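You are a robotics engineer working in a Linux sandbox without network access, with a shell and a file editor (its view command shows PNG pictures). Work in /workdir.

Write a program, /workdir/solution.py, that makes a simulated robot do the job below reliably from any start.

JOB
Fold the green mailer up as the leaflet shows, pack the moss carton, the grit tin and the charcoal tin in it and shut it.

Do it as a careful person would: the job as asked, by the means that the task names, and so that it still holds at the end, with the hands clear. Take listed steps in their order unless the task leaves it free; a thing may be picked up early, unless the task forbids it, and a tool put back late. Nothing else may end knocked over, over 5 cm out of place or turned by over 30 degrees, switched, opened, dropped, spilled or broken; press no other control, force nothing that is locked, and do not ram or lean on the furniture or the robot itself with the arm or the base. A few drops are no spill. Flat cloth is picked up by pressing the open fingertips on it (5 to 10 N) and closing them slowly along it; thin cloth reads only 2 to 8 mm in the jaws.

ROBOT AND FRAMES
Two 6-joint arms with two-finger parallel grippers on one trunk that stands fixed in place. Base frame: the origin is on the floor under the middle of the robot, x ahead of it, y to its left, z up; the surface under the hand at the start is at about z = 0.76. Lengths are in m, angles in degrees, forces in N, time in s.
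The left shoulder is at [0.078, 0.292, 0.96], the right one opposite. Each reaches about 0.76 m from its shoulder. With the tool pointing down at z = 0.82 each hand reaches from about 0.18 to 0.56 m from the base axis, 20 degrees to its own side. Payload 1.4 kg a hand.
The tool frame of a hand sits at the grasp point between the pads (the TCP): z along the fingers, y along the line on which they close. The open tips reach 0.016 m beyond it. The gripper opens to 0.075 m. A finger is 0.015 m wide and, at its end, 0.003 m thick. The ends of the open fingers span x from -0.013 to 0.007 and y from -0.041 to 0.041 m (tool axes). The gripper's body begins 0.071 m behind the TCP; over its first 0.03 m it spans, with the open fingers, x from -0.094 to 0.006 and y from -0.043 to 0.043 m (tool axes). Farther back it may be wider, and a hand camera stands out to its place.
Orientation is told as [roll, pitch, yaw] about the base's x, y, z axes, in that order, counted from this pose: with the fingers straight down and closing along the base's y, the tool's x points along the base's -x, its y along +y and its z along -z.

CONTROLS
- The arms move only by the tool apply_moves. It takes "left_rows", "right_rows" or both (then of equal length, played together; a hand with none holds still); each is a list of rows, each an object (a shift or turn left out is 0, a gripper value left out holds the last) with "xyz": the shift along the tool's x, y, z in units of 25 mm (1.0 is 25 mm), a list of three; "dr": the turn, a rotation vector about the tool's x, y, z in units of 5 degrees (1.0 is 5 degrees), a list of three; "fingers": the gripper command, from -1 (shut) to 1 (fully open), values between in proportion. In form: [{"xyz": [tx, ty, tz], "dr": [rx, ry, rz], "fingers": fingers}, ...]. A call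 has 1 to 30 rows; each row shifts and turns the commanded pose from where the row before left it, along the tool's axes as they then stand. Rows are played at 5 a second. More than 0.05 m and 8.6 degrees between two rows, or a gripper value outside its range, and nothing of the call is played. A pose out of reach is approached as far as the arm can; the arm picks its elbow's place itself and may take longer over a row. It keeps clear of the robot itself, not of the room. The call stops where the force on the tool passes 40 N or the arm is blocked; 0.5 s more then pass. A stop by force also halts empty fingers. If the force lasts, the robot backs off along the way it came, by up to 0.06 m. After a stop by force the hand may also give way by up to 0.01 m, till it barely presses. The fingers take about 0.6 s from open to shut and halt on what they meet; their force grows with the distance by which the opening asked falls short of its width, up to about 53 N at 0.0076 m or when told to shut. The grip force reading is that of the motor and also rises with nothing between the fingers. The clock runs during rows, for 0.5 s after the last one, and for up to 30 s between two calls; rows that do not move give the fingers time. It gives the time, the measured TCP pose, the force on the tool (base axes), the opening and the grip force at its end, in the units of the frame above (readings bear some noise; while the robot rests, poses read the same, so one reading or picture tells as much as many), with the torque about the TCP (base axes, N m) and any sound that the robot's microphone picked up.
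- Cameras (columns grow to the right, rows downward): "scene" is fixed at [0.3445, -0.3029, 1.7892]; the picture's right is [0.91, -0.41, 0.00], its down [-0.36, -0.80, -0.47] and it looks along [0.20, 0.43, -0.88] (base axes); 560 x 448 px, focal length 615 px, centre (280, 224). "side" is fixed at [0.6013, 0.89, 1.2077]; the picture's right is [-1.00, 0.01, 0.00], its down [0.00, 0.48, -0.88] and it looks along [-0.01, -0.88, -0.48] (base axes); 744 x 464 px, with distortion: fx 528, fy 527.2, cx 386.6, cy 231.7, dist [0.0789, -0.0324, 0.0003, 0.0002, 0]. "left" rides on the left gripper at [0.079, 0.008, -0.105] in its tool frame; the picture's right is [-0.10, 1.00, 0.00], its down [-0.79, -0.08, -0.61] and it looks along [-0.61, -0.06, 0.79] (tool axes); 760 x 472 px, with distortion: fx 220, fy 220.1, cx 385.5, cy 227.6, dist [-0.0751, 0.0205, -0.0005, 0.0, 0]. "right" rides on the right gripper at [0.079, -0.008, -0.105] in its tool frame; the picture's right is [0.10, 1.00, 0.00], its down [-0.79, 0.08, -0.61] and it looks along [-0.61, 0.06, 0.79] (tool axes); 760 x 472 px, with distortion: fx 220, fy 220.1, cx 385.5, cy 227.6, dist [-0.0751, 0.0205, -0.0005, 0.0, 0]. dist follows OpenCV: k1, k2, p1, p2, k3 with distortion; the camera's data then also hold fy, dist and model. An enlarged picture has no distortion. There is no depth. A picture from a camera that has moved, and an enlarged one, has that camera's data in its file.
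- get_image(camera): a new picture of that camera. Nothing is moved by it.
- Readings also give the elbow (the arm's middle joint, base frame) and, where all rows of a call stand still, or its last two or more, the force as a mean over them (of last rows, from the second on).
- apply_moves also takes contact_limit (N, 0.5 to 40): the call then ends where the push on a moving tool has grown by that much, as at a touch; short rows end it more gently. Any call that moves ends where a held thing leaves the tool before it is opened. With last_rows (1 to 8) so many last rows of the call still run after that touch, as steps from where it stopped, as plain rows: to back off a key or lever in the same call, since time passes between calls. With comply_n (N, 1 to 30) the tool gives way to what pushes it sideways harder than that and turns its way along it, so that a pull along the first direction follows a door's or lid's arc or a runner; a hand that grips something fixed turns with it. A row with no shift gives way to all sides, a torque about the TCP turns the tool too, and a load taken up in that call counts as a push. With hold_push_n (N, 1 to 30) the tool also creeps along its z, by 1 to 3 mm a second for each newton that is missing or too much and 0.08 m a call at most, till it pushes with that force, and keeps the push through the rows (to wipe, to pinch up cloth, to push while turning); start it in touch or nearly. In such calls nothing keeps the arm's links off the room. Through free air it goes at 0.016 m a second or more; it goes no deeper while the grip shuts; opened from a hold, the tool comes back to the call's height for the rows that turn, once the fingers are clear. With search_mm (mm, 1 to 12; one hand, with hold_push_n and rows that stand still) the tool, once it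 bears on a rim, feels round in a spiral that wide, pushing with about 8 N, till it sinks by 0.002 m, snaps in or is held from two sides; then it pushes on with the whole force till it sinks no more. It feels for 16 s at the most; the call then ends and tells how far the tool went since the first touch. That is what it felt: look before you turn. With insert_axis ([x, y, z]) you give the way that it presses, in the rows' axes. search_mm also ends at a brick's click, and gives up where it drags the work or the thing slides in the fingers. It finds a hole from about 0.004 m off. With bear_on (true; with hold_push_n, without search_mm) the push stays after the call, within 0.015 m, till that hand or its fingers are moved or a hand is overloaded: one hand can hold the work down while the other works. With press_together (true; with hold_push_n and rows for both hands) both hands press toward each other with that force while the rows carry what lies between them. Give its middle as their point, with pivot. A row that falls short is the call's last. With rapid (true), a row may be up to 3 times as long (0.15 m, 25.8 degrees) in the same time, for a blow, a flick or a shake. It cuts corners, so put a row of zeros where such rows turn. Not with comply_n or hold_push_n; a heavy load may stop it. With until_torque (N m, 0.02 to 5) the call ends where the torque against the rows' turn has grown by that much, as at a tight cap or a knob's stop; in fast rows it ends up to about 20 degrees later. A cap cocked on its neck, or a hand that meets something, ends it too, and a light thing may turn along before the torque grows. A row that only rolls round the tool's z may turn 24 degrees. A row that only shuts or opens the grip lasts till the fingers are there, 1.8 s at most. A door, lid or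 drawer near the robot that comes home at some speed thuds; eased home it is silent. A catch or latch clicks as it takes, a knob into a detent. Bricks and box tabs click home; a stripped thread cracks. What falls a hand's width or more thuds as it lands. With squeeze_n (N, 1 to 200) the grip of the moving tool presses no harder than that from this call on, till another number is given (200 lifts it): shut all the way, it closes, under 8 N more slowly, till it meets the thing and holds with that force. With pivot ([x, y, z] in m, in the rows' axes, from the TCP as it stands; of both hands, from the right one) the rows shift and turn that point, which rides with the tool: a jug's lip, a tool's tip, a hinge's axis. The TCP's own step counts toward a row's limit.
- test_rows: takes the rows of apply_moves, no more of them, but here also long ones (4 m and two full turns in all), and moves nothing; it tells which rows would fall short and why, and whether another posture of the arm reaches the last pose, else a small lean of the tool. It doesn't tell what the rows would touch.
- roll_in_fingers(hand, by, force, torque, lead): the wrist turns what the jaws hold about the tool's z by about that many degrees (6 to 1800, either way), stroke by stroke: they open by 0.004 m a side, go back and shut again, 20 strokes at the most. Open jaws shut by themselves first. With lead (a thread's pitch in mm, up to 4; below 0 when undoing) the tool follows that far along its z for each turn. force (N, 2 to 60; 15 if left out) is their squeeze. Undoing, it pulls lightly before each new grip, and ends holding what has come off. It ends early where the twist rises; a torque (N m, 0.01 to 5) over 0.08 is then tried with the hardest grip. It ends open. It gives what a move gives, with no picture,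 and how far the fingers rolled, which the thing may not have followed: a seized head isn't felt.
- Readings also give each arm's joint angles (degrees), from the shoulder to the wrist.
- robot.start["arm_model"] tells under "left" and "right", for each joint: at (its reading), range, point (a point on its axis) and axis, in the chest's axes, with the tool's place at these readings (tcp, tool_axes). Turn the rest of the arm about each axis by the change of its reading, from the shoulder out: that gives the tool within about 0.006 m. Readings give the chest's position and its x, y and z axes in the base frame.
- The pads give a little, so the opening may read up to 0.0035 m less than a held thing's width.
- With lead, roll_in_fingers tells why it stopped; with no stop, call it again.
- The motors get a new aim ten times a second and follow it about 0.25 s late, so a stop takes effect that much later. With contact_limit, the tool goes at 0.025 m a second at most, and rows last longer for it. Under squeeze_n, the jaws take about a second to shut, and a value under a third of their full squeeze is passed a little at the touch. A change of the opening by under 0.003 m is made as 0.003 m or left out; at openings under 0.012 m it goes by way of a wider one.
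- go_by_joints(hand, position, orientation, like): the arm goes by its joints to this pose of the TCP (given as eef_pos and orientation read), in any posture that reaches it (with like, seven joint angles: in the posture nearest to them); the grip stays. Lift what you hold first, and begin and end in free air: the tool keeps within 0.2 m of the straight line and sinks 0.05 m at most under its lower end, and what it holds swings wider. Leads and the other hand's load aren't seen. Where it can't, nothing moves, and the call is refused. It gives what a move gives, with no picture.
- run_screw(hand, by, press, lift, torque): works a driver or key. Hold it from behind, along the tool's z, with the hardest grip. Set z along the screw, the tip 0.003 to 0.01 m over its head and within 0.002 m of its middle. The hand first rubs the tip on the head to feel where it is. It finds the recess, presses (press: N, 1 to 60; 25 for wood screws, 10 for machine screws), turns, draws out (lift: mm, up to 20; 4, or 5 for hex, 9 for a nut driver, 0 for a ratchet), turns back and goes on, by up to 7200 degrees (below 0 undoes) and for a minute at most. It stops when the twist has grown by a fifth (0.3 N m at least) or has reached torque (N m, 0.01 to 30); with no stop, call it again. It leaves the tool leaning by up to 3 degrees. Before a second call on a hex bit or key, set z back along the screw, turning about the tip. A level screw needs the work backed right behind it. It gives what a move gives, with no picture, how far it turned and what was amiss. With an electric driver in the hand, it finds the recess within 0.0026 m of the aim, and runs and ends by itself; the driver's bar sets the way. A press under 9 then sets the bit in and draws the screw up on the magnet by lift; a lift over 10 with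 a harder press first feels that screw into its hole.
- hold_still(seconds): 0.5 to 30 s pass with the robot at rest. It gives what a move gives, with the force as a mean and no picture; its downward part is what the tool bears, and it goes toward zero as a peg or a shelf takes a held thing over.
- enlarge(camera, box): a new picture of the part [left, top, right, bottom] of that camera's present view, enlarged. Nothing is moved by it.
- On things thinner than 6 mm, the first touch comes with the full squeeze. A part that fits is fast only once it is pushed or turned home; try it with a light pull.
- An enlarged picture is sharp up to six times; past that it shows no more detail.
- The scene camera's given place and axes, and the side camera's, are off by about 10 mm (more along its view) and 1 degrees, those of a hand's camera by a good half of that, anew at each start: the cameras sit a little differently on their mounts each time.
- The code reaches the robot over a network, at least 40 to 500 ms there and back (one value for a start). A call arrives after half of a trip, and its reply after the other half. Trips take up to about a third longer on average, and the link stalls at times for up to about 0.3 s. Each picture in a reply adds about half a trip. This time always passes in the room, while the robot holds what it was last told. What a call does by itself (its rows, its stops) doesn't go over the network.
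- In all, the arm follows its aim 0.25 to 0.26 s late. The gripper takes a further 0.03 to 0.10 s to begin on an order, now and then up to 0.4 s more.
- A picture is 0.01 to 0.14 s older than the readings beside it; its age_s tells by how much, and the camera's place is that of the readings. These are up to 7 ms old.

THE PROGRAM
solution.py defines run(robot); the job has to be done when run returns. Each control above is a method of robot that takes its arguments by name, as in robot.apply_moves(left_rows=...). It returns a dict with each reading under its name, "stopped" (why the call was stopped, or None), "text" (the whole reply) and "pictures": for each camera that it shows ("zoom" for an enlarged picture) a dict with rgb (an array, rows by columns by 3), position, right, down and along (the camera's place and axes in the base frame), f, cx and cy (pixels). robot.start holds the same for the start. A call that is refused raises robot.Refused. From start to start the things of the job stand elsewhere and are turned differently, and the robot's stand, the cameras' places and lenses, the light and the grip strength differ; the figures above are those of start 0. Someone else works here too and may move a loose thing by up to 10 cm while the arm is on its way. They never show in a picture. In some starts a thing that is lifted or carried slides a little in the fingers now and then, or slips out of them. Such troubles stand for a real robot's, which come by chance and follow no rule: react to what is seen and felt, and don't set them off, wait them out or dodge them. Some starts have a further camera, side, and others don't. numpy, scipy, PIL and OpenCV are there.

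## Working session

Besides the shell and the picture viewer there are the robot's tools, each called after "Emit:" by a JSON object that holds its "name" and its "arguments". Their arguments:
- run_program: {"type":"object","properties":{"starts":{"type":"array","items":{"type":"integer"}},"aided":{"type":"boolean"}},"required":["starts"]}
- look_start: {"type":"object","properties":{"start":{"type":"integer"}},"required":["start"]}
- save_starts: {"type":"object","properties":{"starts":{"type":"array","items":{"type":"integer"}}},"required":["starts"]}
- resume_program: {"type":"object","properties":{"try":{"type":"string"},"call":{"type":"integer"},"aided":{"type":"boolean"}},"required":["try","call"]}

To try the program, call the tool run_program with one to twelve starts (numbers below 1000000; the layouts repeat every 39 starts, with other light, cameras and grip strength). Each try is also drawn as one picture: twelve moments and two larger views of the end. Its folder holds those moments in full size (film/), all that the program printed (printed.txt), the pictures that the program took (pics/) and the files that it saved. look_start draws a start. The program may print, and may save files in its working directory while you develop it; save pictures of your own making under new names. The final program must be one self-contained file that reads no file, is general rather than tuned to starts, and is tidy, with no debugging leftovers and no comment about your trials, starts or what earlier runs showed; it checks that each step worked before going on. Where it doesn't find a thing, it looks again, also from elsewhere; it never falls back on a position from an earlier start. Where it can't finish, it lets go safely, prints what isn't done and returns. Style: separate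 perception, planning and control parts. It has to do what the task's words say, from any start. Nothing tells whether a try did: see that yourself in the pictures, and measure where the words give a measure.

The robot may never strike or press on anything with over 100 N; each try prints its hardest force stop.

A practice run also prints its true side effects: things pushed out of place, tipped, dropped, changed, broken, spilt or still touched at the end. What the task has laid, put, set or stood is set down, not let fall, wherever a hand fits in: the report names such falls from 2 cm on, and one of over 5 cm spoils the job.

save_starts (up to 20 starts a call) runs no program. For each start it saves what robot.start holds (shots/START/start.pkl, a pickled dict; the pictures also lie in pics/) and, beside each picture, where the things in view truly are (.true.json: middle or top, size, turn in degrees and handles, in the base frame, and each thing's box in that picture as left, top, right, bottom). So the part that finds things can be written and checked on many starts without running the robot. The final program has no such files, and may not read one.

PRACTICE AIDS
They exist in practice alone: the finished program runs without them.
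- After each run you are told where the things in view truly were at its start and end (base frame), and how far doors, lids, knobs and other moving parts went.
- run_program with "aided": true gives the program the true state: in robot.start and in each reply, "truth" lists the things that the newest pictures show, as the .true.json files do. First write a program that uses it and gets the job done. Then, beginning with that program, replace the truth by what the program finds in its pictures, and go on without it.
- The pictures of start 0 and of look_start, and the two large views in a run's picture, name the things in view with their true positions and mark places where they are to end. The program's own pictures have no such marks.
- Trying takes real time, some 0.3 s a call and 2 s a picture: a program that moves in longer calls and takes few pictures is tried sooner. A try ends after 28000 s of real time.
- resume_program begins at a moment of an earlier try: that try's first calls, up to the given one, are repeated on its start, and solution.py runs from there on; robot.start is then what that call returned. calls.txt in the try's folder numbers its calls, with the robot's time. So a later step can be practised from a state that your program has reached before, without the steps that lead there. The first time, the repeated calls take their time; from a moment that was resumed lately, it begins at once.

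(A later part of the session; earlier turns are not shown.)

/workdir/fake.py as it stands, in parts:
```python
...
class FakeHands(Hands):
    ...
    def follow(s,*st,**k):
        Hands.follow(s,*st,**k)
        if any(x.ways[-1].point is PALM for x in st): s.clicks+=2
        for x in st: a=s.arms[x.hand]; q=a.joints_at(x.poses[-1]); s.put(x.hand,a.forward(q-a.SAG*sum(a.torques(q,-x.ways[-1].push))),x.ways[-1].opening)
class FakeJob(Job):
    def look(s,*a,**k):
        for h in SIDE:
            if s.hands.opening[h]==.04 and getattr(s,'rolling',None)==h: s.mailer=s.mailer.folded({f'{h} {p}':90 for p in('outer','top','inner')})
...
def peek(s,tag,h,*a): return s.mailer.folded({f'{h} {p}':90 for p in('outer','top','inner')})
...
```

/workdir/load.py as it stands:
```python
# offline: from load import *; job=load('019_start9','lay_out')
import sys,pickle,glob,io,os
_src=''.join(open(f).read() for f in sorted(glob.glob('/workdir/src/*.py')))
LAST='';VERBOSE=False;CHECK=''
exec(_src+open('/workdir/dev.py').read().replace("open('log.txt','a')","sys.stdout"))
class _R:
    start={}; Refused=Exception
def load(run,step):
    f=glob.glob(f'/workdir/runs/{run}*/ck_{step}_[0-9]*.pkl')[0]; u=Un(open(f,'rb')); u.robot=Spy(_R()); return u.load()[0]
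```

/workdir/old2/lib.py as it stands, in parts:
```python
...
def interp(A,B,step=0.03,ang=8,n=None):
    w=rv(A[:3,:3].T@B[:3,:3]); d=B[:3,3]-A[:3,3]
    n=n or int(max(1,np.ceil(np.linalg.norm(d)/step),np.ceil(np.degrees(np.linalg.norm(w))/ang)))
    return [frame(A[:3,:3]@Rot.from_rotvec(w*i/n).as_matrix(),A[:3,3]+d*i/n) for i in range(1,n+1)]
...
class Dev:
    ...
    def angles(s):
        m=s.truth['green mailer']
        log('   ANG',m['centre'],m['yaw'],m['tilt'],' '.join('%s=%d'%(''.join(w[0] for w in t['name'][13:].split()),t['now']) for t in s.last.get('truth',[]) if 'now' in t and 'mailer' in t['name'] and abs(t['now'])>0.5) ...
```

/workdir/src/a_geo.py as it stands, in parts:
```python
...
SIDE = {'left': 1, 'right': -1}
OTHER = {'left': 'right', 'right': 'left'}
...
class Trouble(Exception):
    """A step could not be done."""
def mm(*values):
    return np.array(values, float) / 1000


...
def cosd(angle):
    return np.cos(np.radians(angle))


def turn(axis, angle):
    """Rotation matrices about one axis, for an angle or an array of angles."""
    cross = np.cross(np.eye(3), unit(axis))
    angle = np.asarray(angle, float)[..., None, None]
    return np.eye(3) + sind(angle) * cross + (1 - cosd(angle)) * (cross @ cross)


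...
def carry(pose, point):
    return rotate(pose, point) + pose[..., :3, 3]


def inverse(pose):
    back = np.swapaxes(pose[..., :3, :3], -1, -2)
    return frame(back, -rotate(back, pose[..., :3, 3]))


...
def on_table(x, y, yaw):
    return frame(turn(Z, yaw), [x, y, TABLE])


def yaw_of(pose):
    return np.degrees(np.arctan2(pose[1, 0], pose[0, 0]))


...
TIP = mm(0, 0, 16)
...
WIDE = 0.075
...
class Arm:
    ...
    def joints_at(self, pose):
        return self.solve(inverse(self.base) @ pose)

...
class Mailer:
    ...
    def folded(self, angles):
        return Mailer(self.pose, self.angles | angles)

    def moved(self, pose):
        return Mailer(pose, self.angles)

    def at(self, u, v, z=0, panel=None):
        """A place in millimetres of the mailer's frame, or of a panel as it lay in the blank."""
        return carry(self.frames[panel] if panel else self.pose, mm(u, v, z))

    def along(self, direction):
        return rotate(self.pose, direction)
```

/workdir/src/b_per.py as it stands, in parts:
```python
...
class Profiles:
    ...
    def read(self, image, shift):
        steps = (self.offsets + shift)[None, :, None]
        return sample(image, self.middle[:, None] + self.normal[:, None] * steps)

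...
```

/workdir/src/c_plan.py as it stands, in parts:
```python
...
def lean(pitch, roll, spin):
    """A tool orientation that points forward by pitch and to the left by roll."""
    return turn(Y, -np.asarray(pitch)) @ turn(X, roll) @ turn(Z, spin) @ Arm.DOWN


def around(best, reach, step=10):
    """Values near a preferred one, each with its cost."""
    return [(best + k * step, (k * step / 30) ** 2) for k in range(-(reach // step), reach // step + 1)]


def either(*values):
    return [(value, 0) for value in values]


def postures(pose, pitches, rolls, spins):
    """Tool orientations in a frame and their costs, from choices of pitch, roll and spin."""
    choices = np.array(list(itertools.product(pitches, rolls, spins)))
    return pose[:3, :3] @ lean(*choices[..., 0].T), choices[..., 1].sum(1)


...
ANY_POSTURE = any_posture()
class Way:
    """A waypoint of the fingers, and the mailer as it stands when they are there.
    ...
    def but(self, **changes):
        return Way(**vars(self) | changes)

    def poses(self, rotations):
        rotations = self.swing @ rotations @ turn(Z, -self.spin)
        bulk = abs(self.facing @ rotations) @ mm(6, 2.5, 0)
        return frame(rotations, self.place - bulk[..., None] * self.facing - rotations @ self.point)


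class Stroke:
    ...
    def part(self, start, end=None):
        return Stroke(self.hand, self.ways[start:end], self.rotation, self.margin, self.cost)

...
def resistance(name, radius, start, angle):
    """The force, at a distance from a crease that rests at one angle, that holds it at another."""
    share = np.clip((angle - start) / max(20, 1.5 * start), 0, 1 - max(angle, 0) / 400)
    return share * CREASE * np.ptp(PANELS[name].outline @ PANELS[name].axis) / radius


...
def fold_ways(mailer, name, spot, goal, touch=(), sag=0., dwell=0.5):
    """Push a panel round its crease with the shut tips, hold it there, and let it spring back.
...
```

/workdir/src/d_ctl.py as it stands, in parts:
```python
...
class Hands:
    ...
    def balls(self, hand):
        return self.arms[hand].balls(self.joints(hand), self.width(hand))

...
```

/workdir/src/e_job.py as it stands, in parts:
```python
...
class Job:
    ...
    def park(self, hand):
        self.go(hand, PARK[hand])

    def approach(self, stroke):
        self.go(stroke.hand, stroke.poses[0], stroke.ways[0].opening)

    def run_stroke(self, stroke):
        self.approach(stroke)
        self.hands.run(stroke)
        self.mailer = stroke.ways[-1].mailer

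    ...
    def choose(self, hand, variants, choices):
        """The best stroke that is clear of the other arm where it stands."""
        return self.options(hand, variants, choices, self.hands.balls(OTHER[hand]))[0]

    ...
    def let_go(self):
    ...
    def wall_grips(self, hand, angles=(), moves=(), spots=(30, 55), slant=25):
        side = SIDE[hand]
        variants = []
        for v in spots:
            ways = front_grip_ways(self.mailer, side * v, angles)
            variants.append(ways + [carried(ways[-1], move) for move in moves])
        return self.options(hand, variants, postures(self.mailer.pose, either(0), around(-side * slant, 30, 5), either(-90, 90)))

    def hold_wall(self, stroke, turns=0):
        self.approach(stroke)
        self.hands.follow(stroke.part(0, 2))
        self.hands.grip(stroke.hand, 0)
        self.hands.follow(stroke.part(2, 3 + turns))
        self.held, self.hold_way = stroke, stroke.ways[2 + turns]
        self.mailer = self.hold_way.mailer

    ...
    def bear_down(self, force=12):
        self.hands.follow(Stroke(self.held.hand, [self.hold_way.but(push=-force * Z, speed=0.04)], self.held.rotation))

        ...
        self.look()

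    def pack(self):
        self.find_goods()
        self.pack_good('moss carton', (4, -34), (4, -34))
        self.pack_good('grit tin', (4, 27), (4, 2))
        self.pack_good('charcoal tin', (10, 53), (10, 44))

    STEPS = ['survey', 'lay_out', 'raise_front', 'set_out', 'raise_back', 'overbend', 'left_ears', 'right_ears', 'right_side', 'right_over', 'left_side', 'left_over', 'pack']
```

View /workdir/runs/054_start22/film.png

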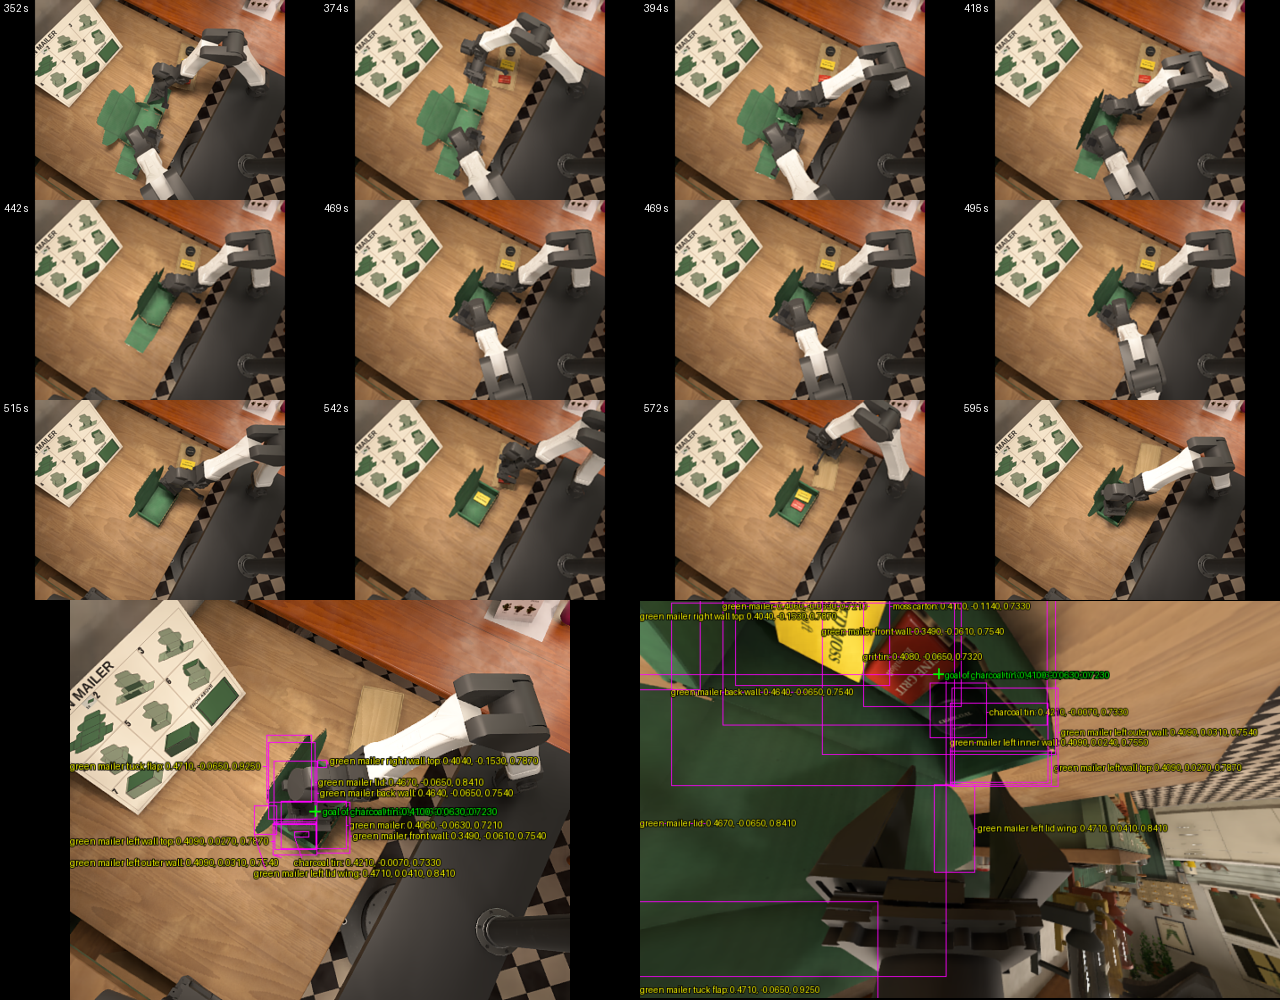

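```bash
cd /workdir && cat >> src/c_plan.py <<'EOF'


def lid_grip_ways(mailer, hand):
    """Come in from the side astride a flat wing, and grip the lid."""
    touch = ['lid', f'{hand} wing']
    return [Way(mailer.at(u, SIDE[hand] * v, 0, 'lid'), mailer, opening, touch=touch * (v < 130))
            for u, v, opening in ((222, 150, 0.04), (196, 68, 0.04), (196, 68, 0))]


def curl_ways(mailer, hand, finger, peak):
    """Sweep a wing round with the nearer finger, and pinch it toward the lid that the other backs."""
    name, side, radius = f'{hand} wing', SIDE[hand], 42
    start, ahead = mailer.angles[name], mailer.frames['lid'][:3, 2]

    def way(angle, standoff=0., opening=None, load=1):
        state = mailer.folded({name: angle})
        facing = state.frames[name][:3, 2]
        place = state.at(184, side * (83 + radius), -1.5 - standoff, name) - 0.003 * max(cosd(angle), 0) * ahead
        backed = (place - mailer.at(184, 0, -1.5, 'lid')) @ ahead
        opening = opening or (backed + np.interp(angle, [90, 140], [0.008, 0]) if angle > 90 else 0.05)
        force = load * resistance(name, radius / 1000, start, angle) * (facing - min(facing @ ahead, 0) * ahead)
        return Way(place, state, opening, force, [name, 'lid'] * (standoff == 0),
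                   point=TIP + finger * opening / 2 * Y, speed=0.06)

    pinch = way(peak).but(dwell=2)
    loose = Way(pinch.place + (0.066 - pinch.opening) * ahead, mailer.folded({name: 92}), 0.072,
                touch=[name, 'lid'], point=TIP + finger * 0.036 * Y)
    return [way(start, 16), *map(way, np.linspace(start, peak, 9)[:-1]), pinch, loose,
            loose.but(place=loose.place + mailer.along(mm(0, side * 70, 0)), touch=())]


def shut_ways(mailer, finger, v):
    """Take the roof that lid and tuck make between the fingers, lead the tuck in, and press."""
    start, rest = mailer.angles['lid'], mailer.angles['tuck']
    touch = ['lid', 'tuck']

    def roof(lid, tuck, pitch, reach, force=0., rise=0.):
        state = mailer.folded({'lid': lid, 'tuck': tuck})
        swing = turn(mailer.along(Y), -pitch)
        near, across = state.at(230.5 + reach, v, -1.5, 'tuck'), swing @ mailer.along(X)
        normal = state.frames['lid'][:3, 2]
        opening = (state.at(230.5, v, -1.5, 'lid') - near) @ normal / (across @ normal)
        return Way(near + rise * Z, state, opening + 0.003 * (lid < 20), force * normal - force * Z, touch * (rise == 0),
                   swing=swing, point=TIP + finger * opening / 2 * Y, speed=0.04)

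    def press(lid, force, rise=0.):
        state = mailer.folded({'lid': lid, 'tuck': np.interp(lid, [68, 90], [102, 90])})
        return Way(state.at(180, v, -1.5, 'lid') + rise * Z, state, WIDE, force * state.frames['lid'][:3, 2], touch,
                   swing=turn(mailer.along(Y), -12), point=TIP - finger * WIDE / 2 * Y, speed=0.03)

    first = roof(start, max(rest, 92), -8, 42).but(mailer=mailer)
    return [first.but(place=first.place + 0.05 * Z, touch=()), first.but(push=-1.5 * Z),
            roof(max(start, 8), 104, -8, 42, 1), roof(24, 112, -2, 42, 1.5), roof(40, 114, 8, 42, 1.5),
            roof(54, 114, 18, 41, 1.5), roof(66, 113, 24, 39, 1.5),
            press(69, 3), press(80, 5), press(90, 6), press(90, 12), press(90, 0), press(90, 0, 0.04)]
EOF
python3 - <<'EOF'
p='/workdir/src/e_job.py'; s=open(p).read()
s=s.replace("""    STEPS = [""","""    def sideways(self, hand, spins=(-90, 90)):
        return postures(self.mailer.pose, around(0, 10), around(-SIDE[hand] * 68, 16, 4), either(*spins))

    def curl(self, hand, peak=160):
        other = self.hands.balls(OTHER[hand])
        strokes = [stroke for spin in (-90, 90) for stroke in self.planner.strokes(
            hand, curl_ways(self.mailer, hand, np.sign(spin), peak), self.sideways(hand, [spin]), other)]
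        if not strokes:
            raise Trouble('no finger gets at a wing')
        work = max(strokes, key=lambda stroke: stroke.score)
        self.approach(work)
        self.hands.follow(work.part(0, 6))
        peek(self, 'half', hand, work.ways[5].point)
        self.hands.follow(work.part(6, 10), rest=8)
        peek(self, 'peak', hand, work.ways[9].point)
        self.hands.follow(work.part(10))
        self.mailer = work.ways[-1].mailer
        self.look()

    def right_wing(self):
        self.park('right')
        self.look()
        self.hold_wall(self.choose('left', [lid_grip_ways(self.mailer, 'left')], self.sideways('left')))
        self.bear_down(8)
        self.look()
        self.curl('right')

    def tuck(self):
        self.run_stroke(self.choose('right', [fold_ways(self.mailer, 'tuck', (275, v), 112) for v in (-20, -40)], ANY_POSTURE))
        self.look()
        self.park('right')
        self.let_go()

    def left_wing(self):
        self.look()
        self.hold_wall(self.wall_grips('right', (), [], (30, 10, 45), 32)[0])
        self.bear_down()
        self.look()
        self.curl('left')
        self.let_go()
        self.park('left')

    def shut(self):
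        self.look()
        strokes = [stroke for spin in (-90, 90) for stroke in self.planner.strokes(
            'right', shut_ways(self.mailer, np.sign(spin), 0), postures(self.mailer.pose, either(0), around(0, 20, 5), either(spin)), self.hands.balls('left'))]
        if not strokes:
            raise Trouble('no hand gets at the lid')
        work = max(strokes, key=lambda stroke: stroke.score)
        self.approach(work)
        for a, b in ((0, 3), (3, 4), (4, 6), (6, 7), (7, 8), (8, 11)):
            self.hands.follow(work.part(a, b))
            peek(self, 'shut', 'right', work.ways[b - 1].point)
        self.hands.follow(work.part(11))
        self.mailer = work.ways[-1].mailer
        self.park('right')
        self.look()

    STEPS = [""").replace("'left_over', 'pack']","'left_over', 'pack', 'right_wing', 'tuck', 'left_wing', 'shut']")
open(p,'w').write(s)
EOF
export OMP_NUM_THREADS=1; python3 fake.py 22 -v | sed -n '/^pack/,$p'
```

```text
pack
     r [ -26. -268.   13.] [35, 0, 0] m -0.9
         best [35, 0, 0]: 9:right top/f=-1 9:right inner/f=-1 6:tuck=2 7:tuck=2 11:tuck=2 9:tuck=2
     r [ -51. -190.   13.] [35, 0, 0] m 0.6
         best [35, 0, 0]: 0:beam=1 3:beam=1 11:tuck=2 4:tuck=3 8:front=3 9:front=3
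     r [  -1. -346.   13.] [37, 16, 20] m -7.8
         best [37, 16, 20]: 9:front/f=-8 9:front=-4 8:front=-4 11:tuck=-4 4:tuck=-4 0:reach=-2
right_wing
     l [ 49.  68. 141.] [-10, -72, -90] m 5.1
     r [  54. -125.  129.] [0, 64, -90] m 11.7
tuck
     r [ 47. -20. 220.] [11, 11, 29] m 1.1
         best [11, 11, 29]: 6:tuck/f=1 7:tuck/f=1 8:tuck/f=1 5:tuck/f=1 0:reach=6 2:reach=12
left_wing
     r [-56. -30.  37.] [0, 52, 90] m -3.0
         best [0, 52, 90]: 1:tuck=-3 2:tuck=-3 1:right top/f=-0 2:right top/f=-0 1:right inner/f=-0 2:right inner/f=-0
     l [ 54. 125. 129.] [-10, -84, -90] m 0.0
         best [-10, -84, -90]: 2:reach=0 0:reach=1 3:reach=1 1:reach=1 9:tuck/f=1 4:reach=3
shut
  ! right best [0, 20, -90]: 10:reach=-5 9:reach=-4 12:reach=-4 11:reach=-4 8:reach=-4 7:reach=-4
  ! right best [0, 20, 90]: 0:reach=-3 6:front/f=4 1:reach=10 2:reach=15 7:front/f=19 5:front/f=19
22 [410. -55.] 554s survey 99/0s lay_out 21/1s raise_front 5/2s set_out 23/0s raise_back 1/2s overbend 1/1s left_ears -2/2s right_ears -2/1s right_side 8/1s right_over -5/0s left_side 6/1s left_over -5/0s pack -8/4s right_wing 5/0s tuck 1/2s left_wing -3/0s shut FAILED no hand gets at the lid @['shut']
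```

```bash
cd /workdir && cat > t1.py <<'EOF'
from load import *
job=load('054','pack'); m=job.mailer.folded({'left wing':92,'right wing':92,'tuck':60,'lid':3})
for pose in (m.pose,on_table(.41,.05,0),on_table(.41,-.055,-20),on_table(.48,0,0)):
  M=m.moved(pose); print(pose[:2,3],yaw_of(pose))
  for hand in SIDE:
    arm=job.arms[hand]
    for spin in (-90,90):
        W=shut_ways(M,np.sign(spin),0)
        for roll in (0,-SIDE[hand]*20):
            R=M.pose[:3,:3]@lean(0,roll,spin)
            print(hand,spin,roll,[np.round(arm.joints_at(W[i].poses(R))).astype(int).tolist() for i in (0,1,6,10)])
print([round(w.opening*1000) for w in W],[np.round(carry(inverse(M.pose),w.place)*1000)[[0,2]].tolist() for w in W])
EOF
python3 t1.py 2>&1 | head -50
```

```text
/workdir/t1.py:11: RuntimeWarning: invalid value encountered in cast
  print(hand,spin,roll,[np.round(arm.joints_at(W[i].poses(R))).astype(int).tolist() for i in (0,1,6,10)])
[ 0.4 -0.1] -1.5684038634957151
left -90 0 [[44, -9223372036854775808, -9223372036854775808, -9223372036854775808, 84, -48], [44, -9223372036854775808, -9223372036854775808, -9223372036854775808, 84, -48], [57, 49, 76, 41, 109, -37], [55, 55, 67, 51, 99, -37]]
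left -90 -20 [[39, -9223372036854775808, -9223372036854775808, -9223372036854775808, 69, -50], [39, -9223372036854775808, -9223372036854775808, -9223372036854775808, 69, -50], [52, 35, 102, 13, 94, -45], [50, 40, 95, 23, 85, -42]]
left 90 0 [[37, -9223372036854775808, -9223372036854775808, -9223372036854775808, 85, 125], [37, -9223372036854775808, -9223372036854775808, -9223372036854775808, 85, 125], [50, 34, 102, 28, 108, 136], [48, 40, 95, 37, 98, 136]]
left 90 -20 [[32, 54, 37, 85, 69, 122], [32, 52, 53, 72, 69, 122], [43, 30, 119, 1, 89, 127], [41, 34, 113, 11, 82, 129]]
right -90 0 [[25, 52, 36, 100, 86, 117], [25, 48, 54, 86, 86, 117], [38, 21, 124, 17, 105, 127], [36, 27, 117, 27, 97, 127]]
right -90 20 [[19, 37, 66, 77, 68, 111], [19, 39, 76, 66, 68, 112], [28, 20, 135, -5, 83, 117], [27, 25, 130, 6, 78, 118]]
right 90 0 [[34, -9223372036854775808, -9223372036854775808, -9223372036854775808, 85, -54], [34, -9223372036854775808, -9223372036854775808, -9223372036854775808, 85, -54], [48, 32, 105, 26, 108, -43], [46, 37, 99, 36, 98, -43]]
right 90 20 [[28, 51, 36, 90, 68, -59], [28, 47, 54, 76, 68, -58], [41, 21, 124, 4, 90, -52], [39, 27, 118, 14, 82, -50]]
[0.4 0.1] 0.0
left -90 0 [[36, -9223372036854775808, -9223372036854775808, -9223372036854775808, 85, -55], [36, -9223372036854775808, -9223372036854775808, -9223372036854775808, 85, -55], [49, 32, 106, 26, 108, -43], [47, 37, 100, 35, 99, -44]]
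left -90 -20 [[29, 50, 37, 90, 69, -59], [29, 47, 54, 75, 69, -59], [42, 21, 125, 4, 90, -52], [40, 26, 118, 14, 82, -51]]
left 90 0 [[27, 51, 37, 99, 86, 116], [27, 48, 54, 85, 86, 116], [39, 20, 124, 16, 105, 127], [37, 26, 118, 27, 97, 126]]
left 90 -20 [[20, 37, 67, 77, 68, 111], [20, 38, 76, 66, 68, 111], [29, 19, 136, -5, 83, 116], [28, 25, 130, 6, 78, 118]]
right -90 0 [[36, -9223372036854775808, -9223372036854775808, -9223372036854775808, 85, 126], [37, -9223372036854775808, -9223372036854775808, -9223372036854775808, 85, 126], [50, 34, 103, 28, 108, 138], [48, 39, 96, 37, 99, 137]]
right -90 20 [[31, 50, 44, 82, 69, 123], [31, 49, 57, 70, 69, 123], [43, 29, 120, 0, 90, 128], [41, 34, 115, 10, 82, 131]]
right 90 0 [[44, -9223372036854775808, -9223372036854775808, -9223372036854775808, 84, -47], [44, -9223372036854775808, -9223372036854775808, -9223372036854775808, 84, -47], [57, 48, 77, 41, 110, -35], [55, 54, 69, 51, 99, -36]]
right 90 20 [[38, -9223372036854775808, -9223372036854775808, -9223372036854775808, 69, -49], [38, -9223372036854775808, -9223372036854775808, -9223372036854775808, 69, -49], [52, 34, 103, 12, 95, -43], [50, 39, 97, 22, 86, -41]]
[ 0.4 -0.1] -20.0
left -90 0 [[47, -9223372036854775808, -9223372036854775808, -9223372036854775808, 86, -63], [47, -9223372036854775808, -9223372036854775808, -9223372036854775808, 86, -63], [56, 40, 92, 28, 104, -56], [55, 47, 82, 41, 97, -56]]
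left -90 -20 [[41, -9223372036854775808, -9223372036854775808, -9223372036854775808, 68, -68], [41, -9223372036854775808, -9223372036854775808, -9223372036854775808, 68, -68], [49, 32, 107, 11, 83, -64], [47, 38, 98, 24, 77, -63]]
left 90 0 [[38, -9223372036854775808, -9223372036854775808, -9223372036854775808, 87, 108], [38, -9223372036854775808, -9223372036854775808, -9223372036854775808, 87, 108], [46, 32, 107, 20, 100, 114], [44, 38, 98, 33, 95, 114]]
left 90 -20 [[32, -9223372036854775808, -9223372036854775808, -9223372036854775808, 69, 103], [32, -9223372036854775808, -9223372036854775808, -9223372036854775808, 69, 103], [37, 32, 114, 5, 77, 106], [36, 38, 106, 19, 74, 107]]
right -90 0 [[25, 41, 55, 90, 84, 135], [25, 40, 68, 78, 84, 135], [44, 24, 117, 27, 111, 152], [41, 29, 114, 32, 100, 150]]
right -90 20 [[19, 25, 85, 63, 69, 132], [19, 27, 94, 52, 69, 132], [37, 18, 137, -5, 97, 140], [34, 23, 134, 1, 87, 143]]
right 90 0 [[32, -9223372036854775808, -9223372036854775808, -9223372036854775808, 83, -38], [32, -9223372036854775808, -9223372036854775808, -9223372036854775808, 83, -38], [49, 40, 92, 39, 112, -23], [46, 43, 88, 44, 101, -24]]
right 90 20 [[27, 40, 56, 75, 70, -40], [27, 39, 68, 63, 70, -40], [45, 25, 118, 9, 102, -32], [43, 29, 114, 14, 91, -30]]
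[0.5 0. ] 0.0
left -90 0 [[36, -9223372036854775808, -9223372036854775808, -9223372036854775808, 85, -55], [36, -9223372036854775808, -9223372036854775808, -9223372036854775808, 85, -55], [47, 48, 77, 38, 107, -46], [45, 55, 67, 50, 98, -46]]
left -90 -20 [[30, -9223372036854775808, -9223372036854775808, -9223372036854775808, 69, -58], [30, -9223372036854775808, -9223372036854775808, -9223372036854775808, 69, -58], [41, 36, 100, 13, 89, -53], [39, 41, 92, 25, 82, -51]]
left 90 0 [[28, -9223372036854775808, -9223372036854775808, -9223372036854775808, 86, 118], [28, -9223372036854775808, -9223372036854775808, -9223372036854775808, 86, 118], [38, 36, 100, 25, 104, 126], [37, 42, 91, 37, 97, 126]]
left 90 -20 [[22, -9223372036854775808, -9223372036854775808, -9223372036854775808, 68, 114], [22, -9223372036854775808, -9223372036854775808, -9223372036854775808, 68, 114], [30, 33, 113, 4, 84, 118], [29, 38, 106, 16, 78, 119]]
right -90 0 [[28, -9223372036854775808, -9223372036854775808, -9223372036854775808, 86, 118], [28, -9223372036854775808, -9223372036854775808, -9223372036854775808, 86, 118], [38, 36, 99, 26, 104, 126], [36, 42, 90, 38, 97, 126]]
right -90 20 [[22, -9223372036854775808, -9223372036854775808, -9223372036854775808, 68, 114], [22, -9223372036854775808, -9223372036854775808, -9223372036854775808, 68, 114], [30, 33, 112, 4, 84, 118], [29, 39, 105, 16, 78, 119]]
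right 90 0 [[35, -9223372036854775808, -9223372036854775808, -9223372036854775808, 85, -55], [35, -9223372036854775808, -9223372036854775808, -9223372036854775808, 85, -55], [46, 49, 77, 38, 107, -46], [45, 55, 66, 50, 98, -46]]
right 90 20 [[30, -9223372036854775808, -9223372036854775808, -9223372036854775808, 68, -58], [30, -9223372036854775808, -9223372036854775808, -9223372036854775808, 68, -58], [41, 36, 99, 14, 89, -53], [39, 42, 91, 25, 81, -52]]
[47, 47, 47, 45, 47, 48, 50, 75, 75, 75, 75, 75, 75] [[13.0, 224.0], [13.0, 174.0], [5.0, 161.0], [-15.0, 139.0], [-31.0, 115.0], [-40.0, 93.0], [-44.0, 74.0], [4.0, 90.0], [1.0, 79.0], [-0.0, 69.0], [-0.0, 69.0], [-0.0, 69.0], [-0.0, 109.0]]
```

```bash
cd /workdir && python3 - <<'EOF'
p='/workdir/src/e_job.py'; s=open(p).read()
s=s.replace("""        strokes = [stroke for spin in (-90, 90) for stroke in self.planner.strokes(
            'right', shut_ways(self.mailer, np.sign(spin), 0), postures(self.mailer.pose, either(0), around(0, 20, 5), either(spin)), self.hands.balls('left'))]""",
"""        strokes = [stroke for spin, v in itertools.product((-90, 90), (-10, -35)) for stroke in self.planner.strokes(
            'right', shut_ways(self.mailer, np.sign(spin), v), postures(self.mailer.pose, either(0), around(20, 20, 5), either(spin)), self.hands.balls('left'))]""")
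s=s.replace("self.wall_grips('right', (), [], (30, 10, 45), 32)[0]","self.wall_grips('right', (), [], (30, 10, 20), 35)[0]")
open(p,'w').write(s)
p='/workdir/src/c_plan.py'; s=open(p).read()
s=s.replace("first.place + 0.05 * Z","first.place + 0.042 * Z"); open(p,'w').write(s)
EOF
export OMP_NUM_THREADS=1; python3 fake.py 22 -v | sed -n '/^left_wing/,$p'; ls runs/054_start22/ck*
```

```text
left_wing
     r [-56. -30.  37.] [0, 55, 90] m -3.6
         best [0, 55, 90]: 2:right top/f=-4 1:right top/f=-4 1:right inner/f=-4 2:right inner/f=-4 2:right outer/f=0 1:right outer/f=0
     l [ 54. 125. 129.] [-10, -84, -90] m 0.0
         best [-10, -84, -90]: 2:reach=0 0:reach=1 3:reach=1 1:reach=1 9:tuck/f=1 4:reach=3
shut
     r [  5. -35. 173.] [0, 25, 90] m 3.5
22 [410. -55.] 581s survey 99/0s lay_out 21/1s raise_front 5/2s set_out 23/0s raise_back 1/2s overbend 1/1s left_ears -2/2s right_ears -2/2s right_side 8/1s right_over -5/0s left_side 6/1s left_over -5/0s pack -8/4s right_wing 5/0s tuck 1/2s left_wing -4/0s shut 4/1s
runs/054_start22/ck_left_over_280.pkl
runs/054_start22/ck_left_side_240.pkl
runs/054_start22/ck_pack_342.pkl
runs/054_start22/ck_right_over_218.pkl
runs/054_start22/ck_right_side_186.pkl
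```

```bash
cd /workdir && ./mk shut 054_start22 pack && (./fall > fall.txt 2>&1 &)
```

```text
runs/054_start22/ck_pack_342.pkl
```

Emit:
{"name": "resume_program", "arguments": {"try": "054_start22", "call": 342, "aided": true}}

```text
start 22: the program ran to its end; ended at 728 s after 117 calls; force stops 0; side effects: none; picture: runs/055_start22/film.png
truly, at the start (base frame, m): green mailer middle [0.377, 0.072, 0.721], turned -94.0 degrees; moss carton middle [0.384, -0.323, 0.736], turned 15.0 degrees; green mailer inside top [0.381, 0.072, 0.723], turned -94.0 degrees; grit tin middle [0.359, -0.245, 0.735], turned 23.0 degrees; charcoal tin middle [0.409, -0.401, 0.736], turned 22.0 degrees; green mailer right front ear middle [0.281, -0.036, 0.721], turned to -0.0 degrees (shut 90.0, open 0.0); green mailer front wall middle [0.288, 0.079, 0.721], turned to 0.0 degrees (shut 90.0, open 0.0); goods tray middle [0.384, -0.323, 0.725], turned 18.0 degrees; green mailer right outer wall middle [0.368, -0.054, 0.721], turned to -0.0 degrees (shut 90.0, open 0.0); green mailer right wall top middle [0.365, -0.089, 0.721], turned to 0.0 degrees (shut 90.0, open 0.0); green mailer right inner wall middle [0.362, -0.124, 0.721], turned to 0.0 degrees (shut 90.0, open 0.0); green mailer right back ear middle [0.456, -0.049, 0.721], turned to 0.0 degrees (shut 90.0, open 0.0); green mailer left front ear middle [0.298, 0.193, 0.721], turned to -0.0 degrees (shut 90.0, open 0.0); green mailer back wall middle [0.466, 0.065, 0.721], turned to -0.0 degrees (shut 90.0, open 0.0); green mailer left outer wall middle [0.386, 0.198, 0.721], turned to -0.0 degrees (shut 90.0, open 0.0); green mailer left wall top middle [0.389, 0.234, 0.721], turned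 to 0.0 degrees (shut 90.0, open 0.0)
truly, at the end (base frame, m): green mailer middle [0.399, -0.065, 0.721], turned -98.0 degrees; moss carton middle [0.397, -0.118, 0.733], turned -3.0 degrees; green mailer inside top [0.403, -0.065, 0.723], turned -98.0 degrees; grit tin middle [0.397, -0.066, 0.732], turned -11.0 degrees; charcoal tin middle [0.415, -0.008, 0.733], turned 156.0 degrees; green mailer right lid wing middle [0.389, -0.147, 0.812], turned to 87.9 degrees (shut 90.0, open 0.0); goods tray middle [0.384, -0.323, 0.725], turned 18.0 degrees; green mailer right wall top middle [0.387, -0.154, 0.787], turned to 88.0 degrees (shut 90.0, open 0.0); green mailer tuck flap middle [0.363, -0.06, 0.89], turned to -1.3 degrees (shut 90.0, open 0.0); green mailer right outer wall middle [0.387, -0.158, 0.754], turned to 89.6 degrees (shut 90.0, open 0.0); green mailer right inner wall middle [0.388, -0.151, 0.755], turned to 91.4 degrees (shut 90.0, open 0.0); green mailer right back ear middle [0.418, -0.158, 0.752], turned to 89.5 degrees (shut 90.0, open 0.0); green mailer lid middle [0.418, -0.067, 0.828], turned to 40.5 degrees (shut 90.0, open 0.0); green mailer front wall middle [0.343, -0.057, 0.754], turned to 90.2 degrees (shut 90.0, open 0.0); green mailer back wall middle [0.455, -0.072, 0.754], turned to 91.2 degrees (shut 90.0, open 0.0); green mailer left lid wing middle [0.411, 0.017, 0.812], turned to 87.9 degrees (shut 90.0, open 0.0)
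truly, parts that move: green mailer right front ear turns from 90 (shut) to 0 (open) degrees: -0 at the start, -0 to 89.8 on the way, 89.5 at the end; green mailer front wall turns from 90 (shut) to 0 (open) degrees: 0 at the start, 0 to 90.7 on the way, 90.2 at the end; green mailer right outer wall turns from 90 (shut) to 0 (open) degrees: -0 at the start, -0 to 90.2 on the way, 89.6 at the end; green mailer right wall top turns from 90 (shut) to 0 (open) degrees: 0 at the start, 0 to 90.1 on the way, 88 at the end; green mailer right inner wall turns from 90 (shut) to 0 (open) degrees: 0 at the start, 0 to 106.4 on the way, 91.4 at the end; green mailer right back ear turns from 90 (shut) to 0 (open) degrees: 0 at the start, 0 to 97.9 on the way, 89.5 at the end; green mailer left front ear turns from 90 (shut) to 0 (open) degrees: -0 at the start, -0 to 89.8 on the way, 89.5 at the end; green mailer back wall turns from 90 (shut) to 0 (open) degrees: -0 at the start, -0 to 91.2 on the way, 91.2 at the end
```

```bash
cd /workdir && ./pr; cat fall.txt
```

```text
runs/055_start22
== right_wing 342 595s
351 599s LOOK [414. -56.] -2 tilt 0 FR=89 BA=88 LI=-2 lfe=90 lbe=90 lo=90 lt=90 li=89 rfe=90 rbe=90 ro=90 rt=88 ri=91 ?lfe,lbe,lo,lt,li
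 goods ('moss', array([ 5.8, -50.8, 13. ]), 6, 0) ('grit', array([ 2.1, -1.9, 12. ]), -3, 0) ('char', array([13. , 56.5, 13. ]), -17, 0)
 353 l [ 63. 68. 141.] err [ 1.5 -0.6 5.9] P [ 0.3 -0.3 0.2] op 40.5
 355 l [ 63. 68. 141.] err [-1.5 -0.6 4.3] P [ 0.8 -0.6 0.3] op 2.2
 356 l [ 63. 68. 141.] err [ 0.2 -0.1 5. ] P [ 0.1 -0.2 -7.8] op 2.2
364 614s LOOK [432. -56.] -2 tilt 0 FR=89 BA=90 LI=9 lfe=90 lbe=90 lo=90 lt=90 li=89 rfe=90 rbe=90 ro=90 rt=88 ri=91 ?rfe,rbe,ro,rt,ri
 goods ('moss', array([ 3.8, -50.9, 13. ]), 5, 0) ('grit', array([-3. , -1.1, 13. ]), -3, 0) ('char', array([ 8. , 56.3, 13. ]), -15, 0)
 366 r [ 6. -92. 122.] err [-0.2 -0.8 -3.4] P [-1.4 1.4 0.7] op 50.5
367 half tip [ 5.9 -92.5 118.3] P [-1.4 1.4 0.7] op 50.5 g 0.2 box [-1. -0.] -1 FR=90 BA=91 LI=8 rfe=90 rbe=90 ro=90 rt=88 ri=91 rw=81 tab 85.7
 368 r [ 31. -44. 126.] err [ 1.7 -4.8 -3.7] P [-1.3 1.8 0.4] op 17.3
369 peak tip [ 32.3 -48.9 121.9] P [-1.3 1.8 0.4] op 17.3 g 0.9 box [-0. 1.] -1 BA=91 LI=8 rbe=90 ro=90 rt=88 ri=91 rw=161 tab 85.7
 370 r [ -18. -114. 118.] err [-1.8 1.9 1.1] P [-1.3 -2.1 1.1] op 71.5
375 629s LOOK [432. -55.] -2 tilt 0 FR=88 BA=91 LI=8 lfe=90 lbe=90 lo=90 lt=90 li=89 rfe=90 rbe=90 ro=90 rt=88 ri=91 rw=87 ?lfe,li
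 goods ('moss', array([ 4.8, -50.9, 13. ]), 4, 0) ('grit', array([-2.9, -2.1, 12. ]), -4, 0) ('char', array([ 8. , 56.3, 13. ]), -15, 0)
== tuck 375 629s
 377 r [ -0. -20. 153.] err [40. 4.5 23.3] P [-2.7 1.1 -6.2] op 0.0
 378 r [ -0. -20. 153.] err [49.9 6.2 26.5] P [-3.2 1.5 -8.1] op 0.0
 379 r [ -0. -20. 153.] err [60. 7.3 31.3] P [-4. 1.7 -8.7] op 0.0
 381 r [ 2. -20. 204.] err [17.3 0.3 -0.3] P [-2.8 0. 2.2] op 0.0
389 646s LOOK [419. -60.] -6 tilt 0 FR=89 BA=91 LI=9 TU=5 lfe=90 lbe=90 lo=90 lt=90 li=90 lw=2 rfe=90 rbe=90 ro=90 rt=88 ri=91 rw=87 ?rfe,rbe,ro,rt,ri
 goods ('moss', array([ 4.3, -50.8, 14. ]), 5, 0) ('grit', array([-2.8, -2.3, 13. ]), -3, 0) ('char', array([ 7.2, 56.1, 14. ]), -15, 0)
 391 l [ 63. 68. 141.] err [-7.7 -4.4 4.5] P [ 1.1 0.7 -0.4] op 2.2
 393 l [ 65. 150. 167.] err [-1. -1.4 -2.3] P [-0.7 1.4 1.1] op 40.3
== left_wing 393 656s
401 656s LOOK [422. -61.] -3 tilt 0 FR=90 BA=91 lfe=90 lbe=90 lo=90 lt=90 li=90 lw=2 rfe=90 rbe=90 ro=90 rt=88 ri=91 rw=87 ?rfe,rbe,ro,rt,ri
 goods ('moss', array([ 4.7, -50.8, 13. ]), 4, 0) ('grit', array([-2.9, -2.2, 12. ]), -4, 0) ('char', array([ 8.1, 55.5, 13. ]), -16, 0)
 403 r [-57. -30. 37.] err [1.1 1.2 1.4] P [-0.1 -0.4 0.2] op 32.0
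 405 r [-57. -30. 37.] err [0.6 0.6 0.8] P [-0.3 -0.3 -0. ] op 2.2
 406 r [-57. -30. 37.] err [1.8 0.6 2. ] P [ -0.6 -0.3 -12. ] op 2.2
413 669s LOOK [422. -61.] -4 tilt 0 FR=90 BA=91 lfe=90 lbe=90 lo=90 lt=90 li=90 lw=2 rfe=90 rbe=90 ro=90 rt=88 ri=91 rw=87 ?TU,lbe,lo,lt,li
 goods ('moss', array([ 4.6, -50.8, 13. ]), 5, 0) ('grit', array([-3.9, -2.3, 12. ]), -3, 0) ('char', array([ 6.1, 55.6, 14. ]), -15, 0)
 415 l [ 13. 91. 128.] err [ 3.8 2.1 -1.2] P [-1.7 -1.8 -0.8] op 50.0
416 half tip [ 16.6 93.3 126.5] P [-1.7 -1.8 -0.8] op 50.0 g 0.0 box [0. 0.] -0 FR=91 BA=92 lbe=90 lo=90 lt=90 li=90 lw=73 tab 85.7
 417 l [ 38. 44. 128.] err [4.9 6. 1. ] P [-0.1 -2.9 0.4] op 17.7
418 peak tip [ 42.7 50.1 129.5] P [-0.1 -2.9 0.4] op 17.7 g 0.8 box [ 0.1 -1. ] -0 FR=89 BA=90 lbe=90 lo=90 lt=90 lw=158 tab 85.5
 419 l [-11. 114. 127.] err [-1.3 -1.4 -2.4] P [0.3 0.8 0.7] op 71.7
424 682s LOOK [422. -62.] -4 tilt 0 FR=90 BA=88 lfe=90 lbe=90 lo=90 lt=90 li=90 lw=87 rfe=90 rbe=90 ro=90 rt=88 ri=91 rw=87 ?LI,TU,lfe,rw
 goods ('moss', array([ 4.6, -50.8, 13. ]), 5, 0) ('grit', array([-2.9, -1.2, 12. ]), -3, 0) ('char', array([ 7.1, 55.6, 14. ]), -16, 0)
 425 r [-57. -30. 37.] err [0.7 1. 1.2] P [-0.2 -0.5 0.3] op 2.2
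 427 r [-57. -30. 87.] err [-1.6 1.1 -2.7] P [-0.4 -1.8 1.9] op 32.3
== shut 428 692s
434 692s LOOK [422. -62.] -4 tilt 0 FR=90 BA=90 lfe=90 lbe=90 lo=90 lt=90 li=90 lw=87 rfe=90 rbe=90 ro=90 rt=88 ri=91 rw=87 ?TU,lbe,li,lw
 goods ('moss', array([ 4.5, -49.8, 13. ]), 5, 0) ('grit', array([-2.9, -1.2, 12. ]), -3, 0) ('char', array([ 7.1, 56.6, 13. ]), -15, 0)
 437 r [ 1. -35. 160.] err [-0.2 -1.4 -5. ] P [-1.2 -0.5 0.3] op 47.5
438 shut tip [ 0.8 -36.4 154.8] P [-1.2 -0.5 0.3] op 47.5 g 0.0 box [-2.1 0.9] -1 FR=90 BA=91 LI=5 rfe=90 rbe=90 ro=90 rt=88 ri=91 rw=87 tab 85.6
 439 r [-19. -35. 137.] err [ 2.1 -1.2 1. ] P [-1.8 0.7 -2.7] op 47.5
440 shut tip [-16.7 -36.2 137.6] P [-1.8 0.7 -2.7] op 47.5 g 1.0 box [-9.3 3.4] -4 FR=90 BA=91 LI=12 rfe=90 rbe=90 ro=90 rt=88 ri=91 rw=87 tab 85.6
 441 r [-42. -35. 90.] err [4. 5.8 9.3] P [-0.9 -0.2 -4.9] op 47.8
442 shut tip [-38.1 -29.2 99.5] P [-0.9 -0.2 -4.9] op 47.8 g 2.7 box [-6.4 5.6] -0 FR=90 BA=91 LI=42 rfe=90 rbe=90 ro=90 rt=88 ri=91 rw=94 tab 85.6
 443 r [-46. -35. 71.] err [ 3.5 5.9 10.3] P [-0.4 -0.2 -4.9] op 51.0
444 shut tip [-42.1 -29.1 81.6] P [-0.4 -0.2 -4.9] op 51.0 g 1.2 box [-6.4 5.6] -0 FR=90 BA=91 LI=52 rfe=90 rbe=90 ro=90 rt=88 ri=91 rw=90 tab 85.6
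 445 r [ 2. -35. 89.] err [ 7.1 5.8 10.6] P [-2.9 -2.6 -1.8] op 75.0
446 shut tip [ 9.1 -29.2 99.1] P [-2.9 -2.6 -1.8] op 75.0 g 0.5 box [-7.5 6.5] -0 FR=90 BA=91 LI=53 rfe=90 rbe=90 ro=90 rt=88 ri=91 rw=88 tab 85.6
 447 r [ -2. -35. 68.] err [ 8.7 7.1 18.5] P [ -0.4 0.3 -15.6] op 75.0 ['DRIFT', 'right', array([-8.2, -3.6, 0.2])]
448 shut tip [ 6.3 -27.9 86.2] P [ -0.4 0.3 -15.6] op 75.0 g 0.2 box [-6.5 6.6] -0 FR=90 BA=90 LI=71 TU=-14 rfe=90 rbe=90 ro=90 rt=88 ri=91 rw=89 tab 85.6
 449 r [ -2. -35. 108.] err [0.8 1.7 0. ] P [-1. -1.3 0.5] op 75.0
459 726s LOOK [407. -58.] -8 tilt 0 FR=90 BA=91 LI=40 lfe=90 lbe=90 lo=90 lt=90 li=90 lw=87 rfe=90 rbe=90 ro=90 rt=88 ri=91 rw=88 ?lfe,lbe,lo,lt,li,lw
 goods ('moss', array([ 5.4, -52.8, 13. ]), 5, 0) ('grit', array([-1.8, -1.3, 12. ]), -3, 0) ('char', array([ 7.9, 58.7, 13. ]), -16, 0)
0 [434. 217.] 14s lo17 raise_front FAILED the right hand cannot get at the mailer @['raise_front', 'floor_holds', 'options']
2 [410. -55.] 395s lo20 rf9 so23 rb5 overbend 1 le-2 re-4 rs6 ro-5 ls6 lo-5 pack FAILED the moss carton is out of reach @['pack', 'pack_good']
4 [422.  52.] 15s lo19 raise_front FAILED no finger gets at the front edge @['raise_front', 'lever', 'edge_options']
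6 [417. 257.] 14s lo21 raise_front FAILED no finger gets at the front edge @['raise_front', 'lever', 'edge_options']
8 [410. -55.] 418s lo18 rf8 so23 rb5 overbend 1 le-2 re-4 rs6 ro-5 ls6 lo-5 pack FAILED the grit tin is out of reach @['pack', 'pack_good']
10 [410. -45.] 583s lo21 rf1 so23 rb3 overbend 1 le-2 re-4 rs5 ro-5 ls6 lo-5 pack -8 rw5 tuck 1 lw-4 shut 4
12 [421. 264.] 30s lo21 raise_front FAILED the right hand cannot get at the mailer @['raise_front', 'floor_holds', 'options']
14 [410. -55.] 417s lo18 rf9 so23 rb5 overbend 1 le-3 re-2 rs6 ro-5 ls6 lo-5 pack FAILED the grit tin is out of reach @['pack', 'pack_good']
16 [413. 254.] 12s lo21 raise_front FAILED no finger gets at the front edge @['raise_front', 'lever', 'edge_options']
18 [410. -55.] 578s lo21 rf7 so23 rb4 overbend 1 le-2 re-2 rs6 ro-5 ls6 lo-5 pack -8 rw5 tuck 1 lw-4 shut 4
20 [410. -15.] 393s lo21 rf3 so23 rb-2 overbend 1 le-2 re-2 rs8 ro-5 ls7 lo-5 pack FAILED the moss carton is out of reach @['pack', 'pack_good']
22 [410. -55.] 581s lo21 rf5 so23 rb1 overbend 1 le-2 re-2 rs8 ro-5 ls6 lo-5 pack -8 rw5 tuck 1 lw-4 shut 4
24 [422. 187.] 31s lo21 raise_front FAILED the right hand cannot get at the mailer @['raise_front', 'floor_holds', 'options']
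1 [400.  35.] 82s lo12 rf7 so23 raise_back FAILED the left hand cannot get at the mailer @['raise_back', 'options']
3 [410.  40.] 580s lo21 rf3 so23 rb2 overbend 1 le-2 re-3 rs6 ro-5 ls6 lo-5 pack -8 rw1 tuck 1 lw-4 shut 3
5 [423. 237.] 14s lo21 raise_front FAILED no finger gets at the front edge @['raise_front', 'lever', 'edge_options']
7 [413. 141.] 14s lo21 raise_front FAILED no finger gets at the front edge @['raise_front', 'lever', 'edge_options']
9 [410. -20.] 567s lo21 rf3 so23 rb3 overbend 1 le-2 re-2 rs6 ro-5 ls6 lo-5 pack -8 rw5 tuck 1 lw-4 shut 4
11 [410.  60.] 416s lo21 rf-2 so23 rb-3 overbend 1 le-2 re-2 rs6 ro-5 ls6 lo-5 pack FAILED the grit tin is out of reach @['pack', 'pack_good']
13 [417. 225.] 32s lo21 raise_front FAILED the right hand cannot get at the mailer @['raise_front', 'floor_holds', 'options']
15 [410. 289.] 31s lo20 raise_front FAILED the right hand cannot get at the mailer @['raise_front', 'floor_holds', 'options']
17 [419. 242.] 21s lo99 raise_front FAILED the right hand cannot get at the mailer @['raise_front', 'floor_holds', 'options']
19 [417.  33.] 15s lo18 raise_front FAILED no finger gets at the front edge @['raise_front', 'lever', 'edge_options']
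21 [402. 154.] 30s lo21 raise_front FAILED the hands would be in the way of each other @['raise_front', 'team']
23 [415. 198.] 14s lo21 raise_front FAILED no finger gets at the front edge @['raise_front', 'lever', 'edge_options']
```

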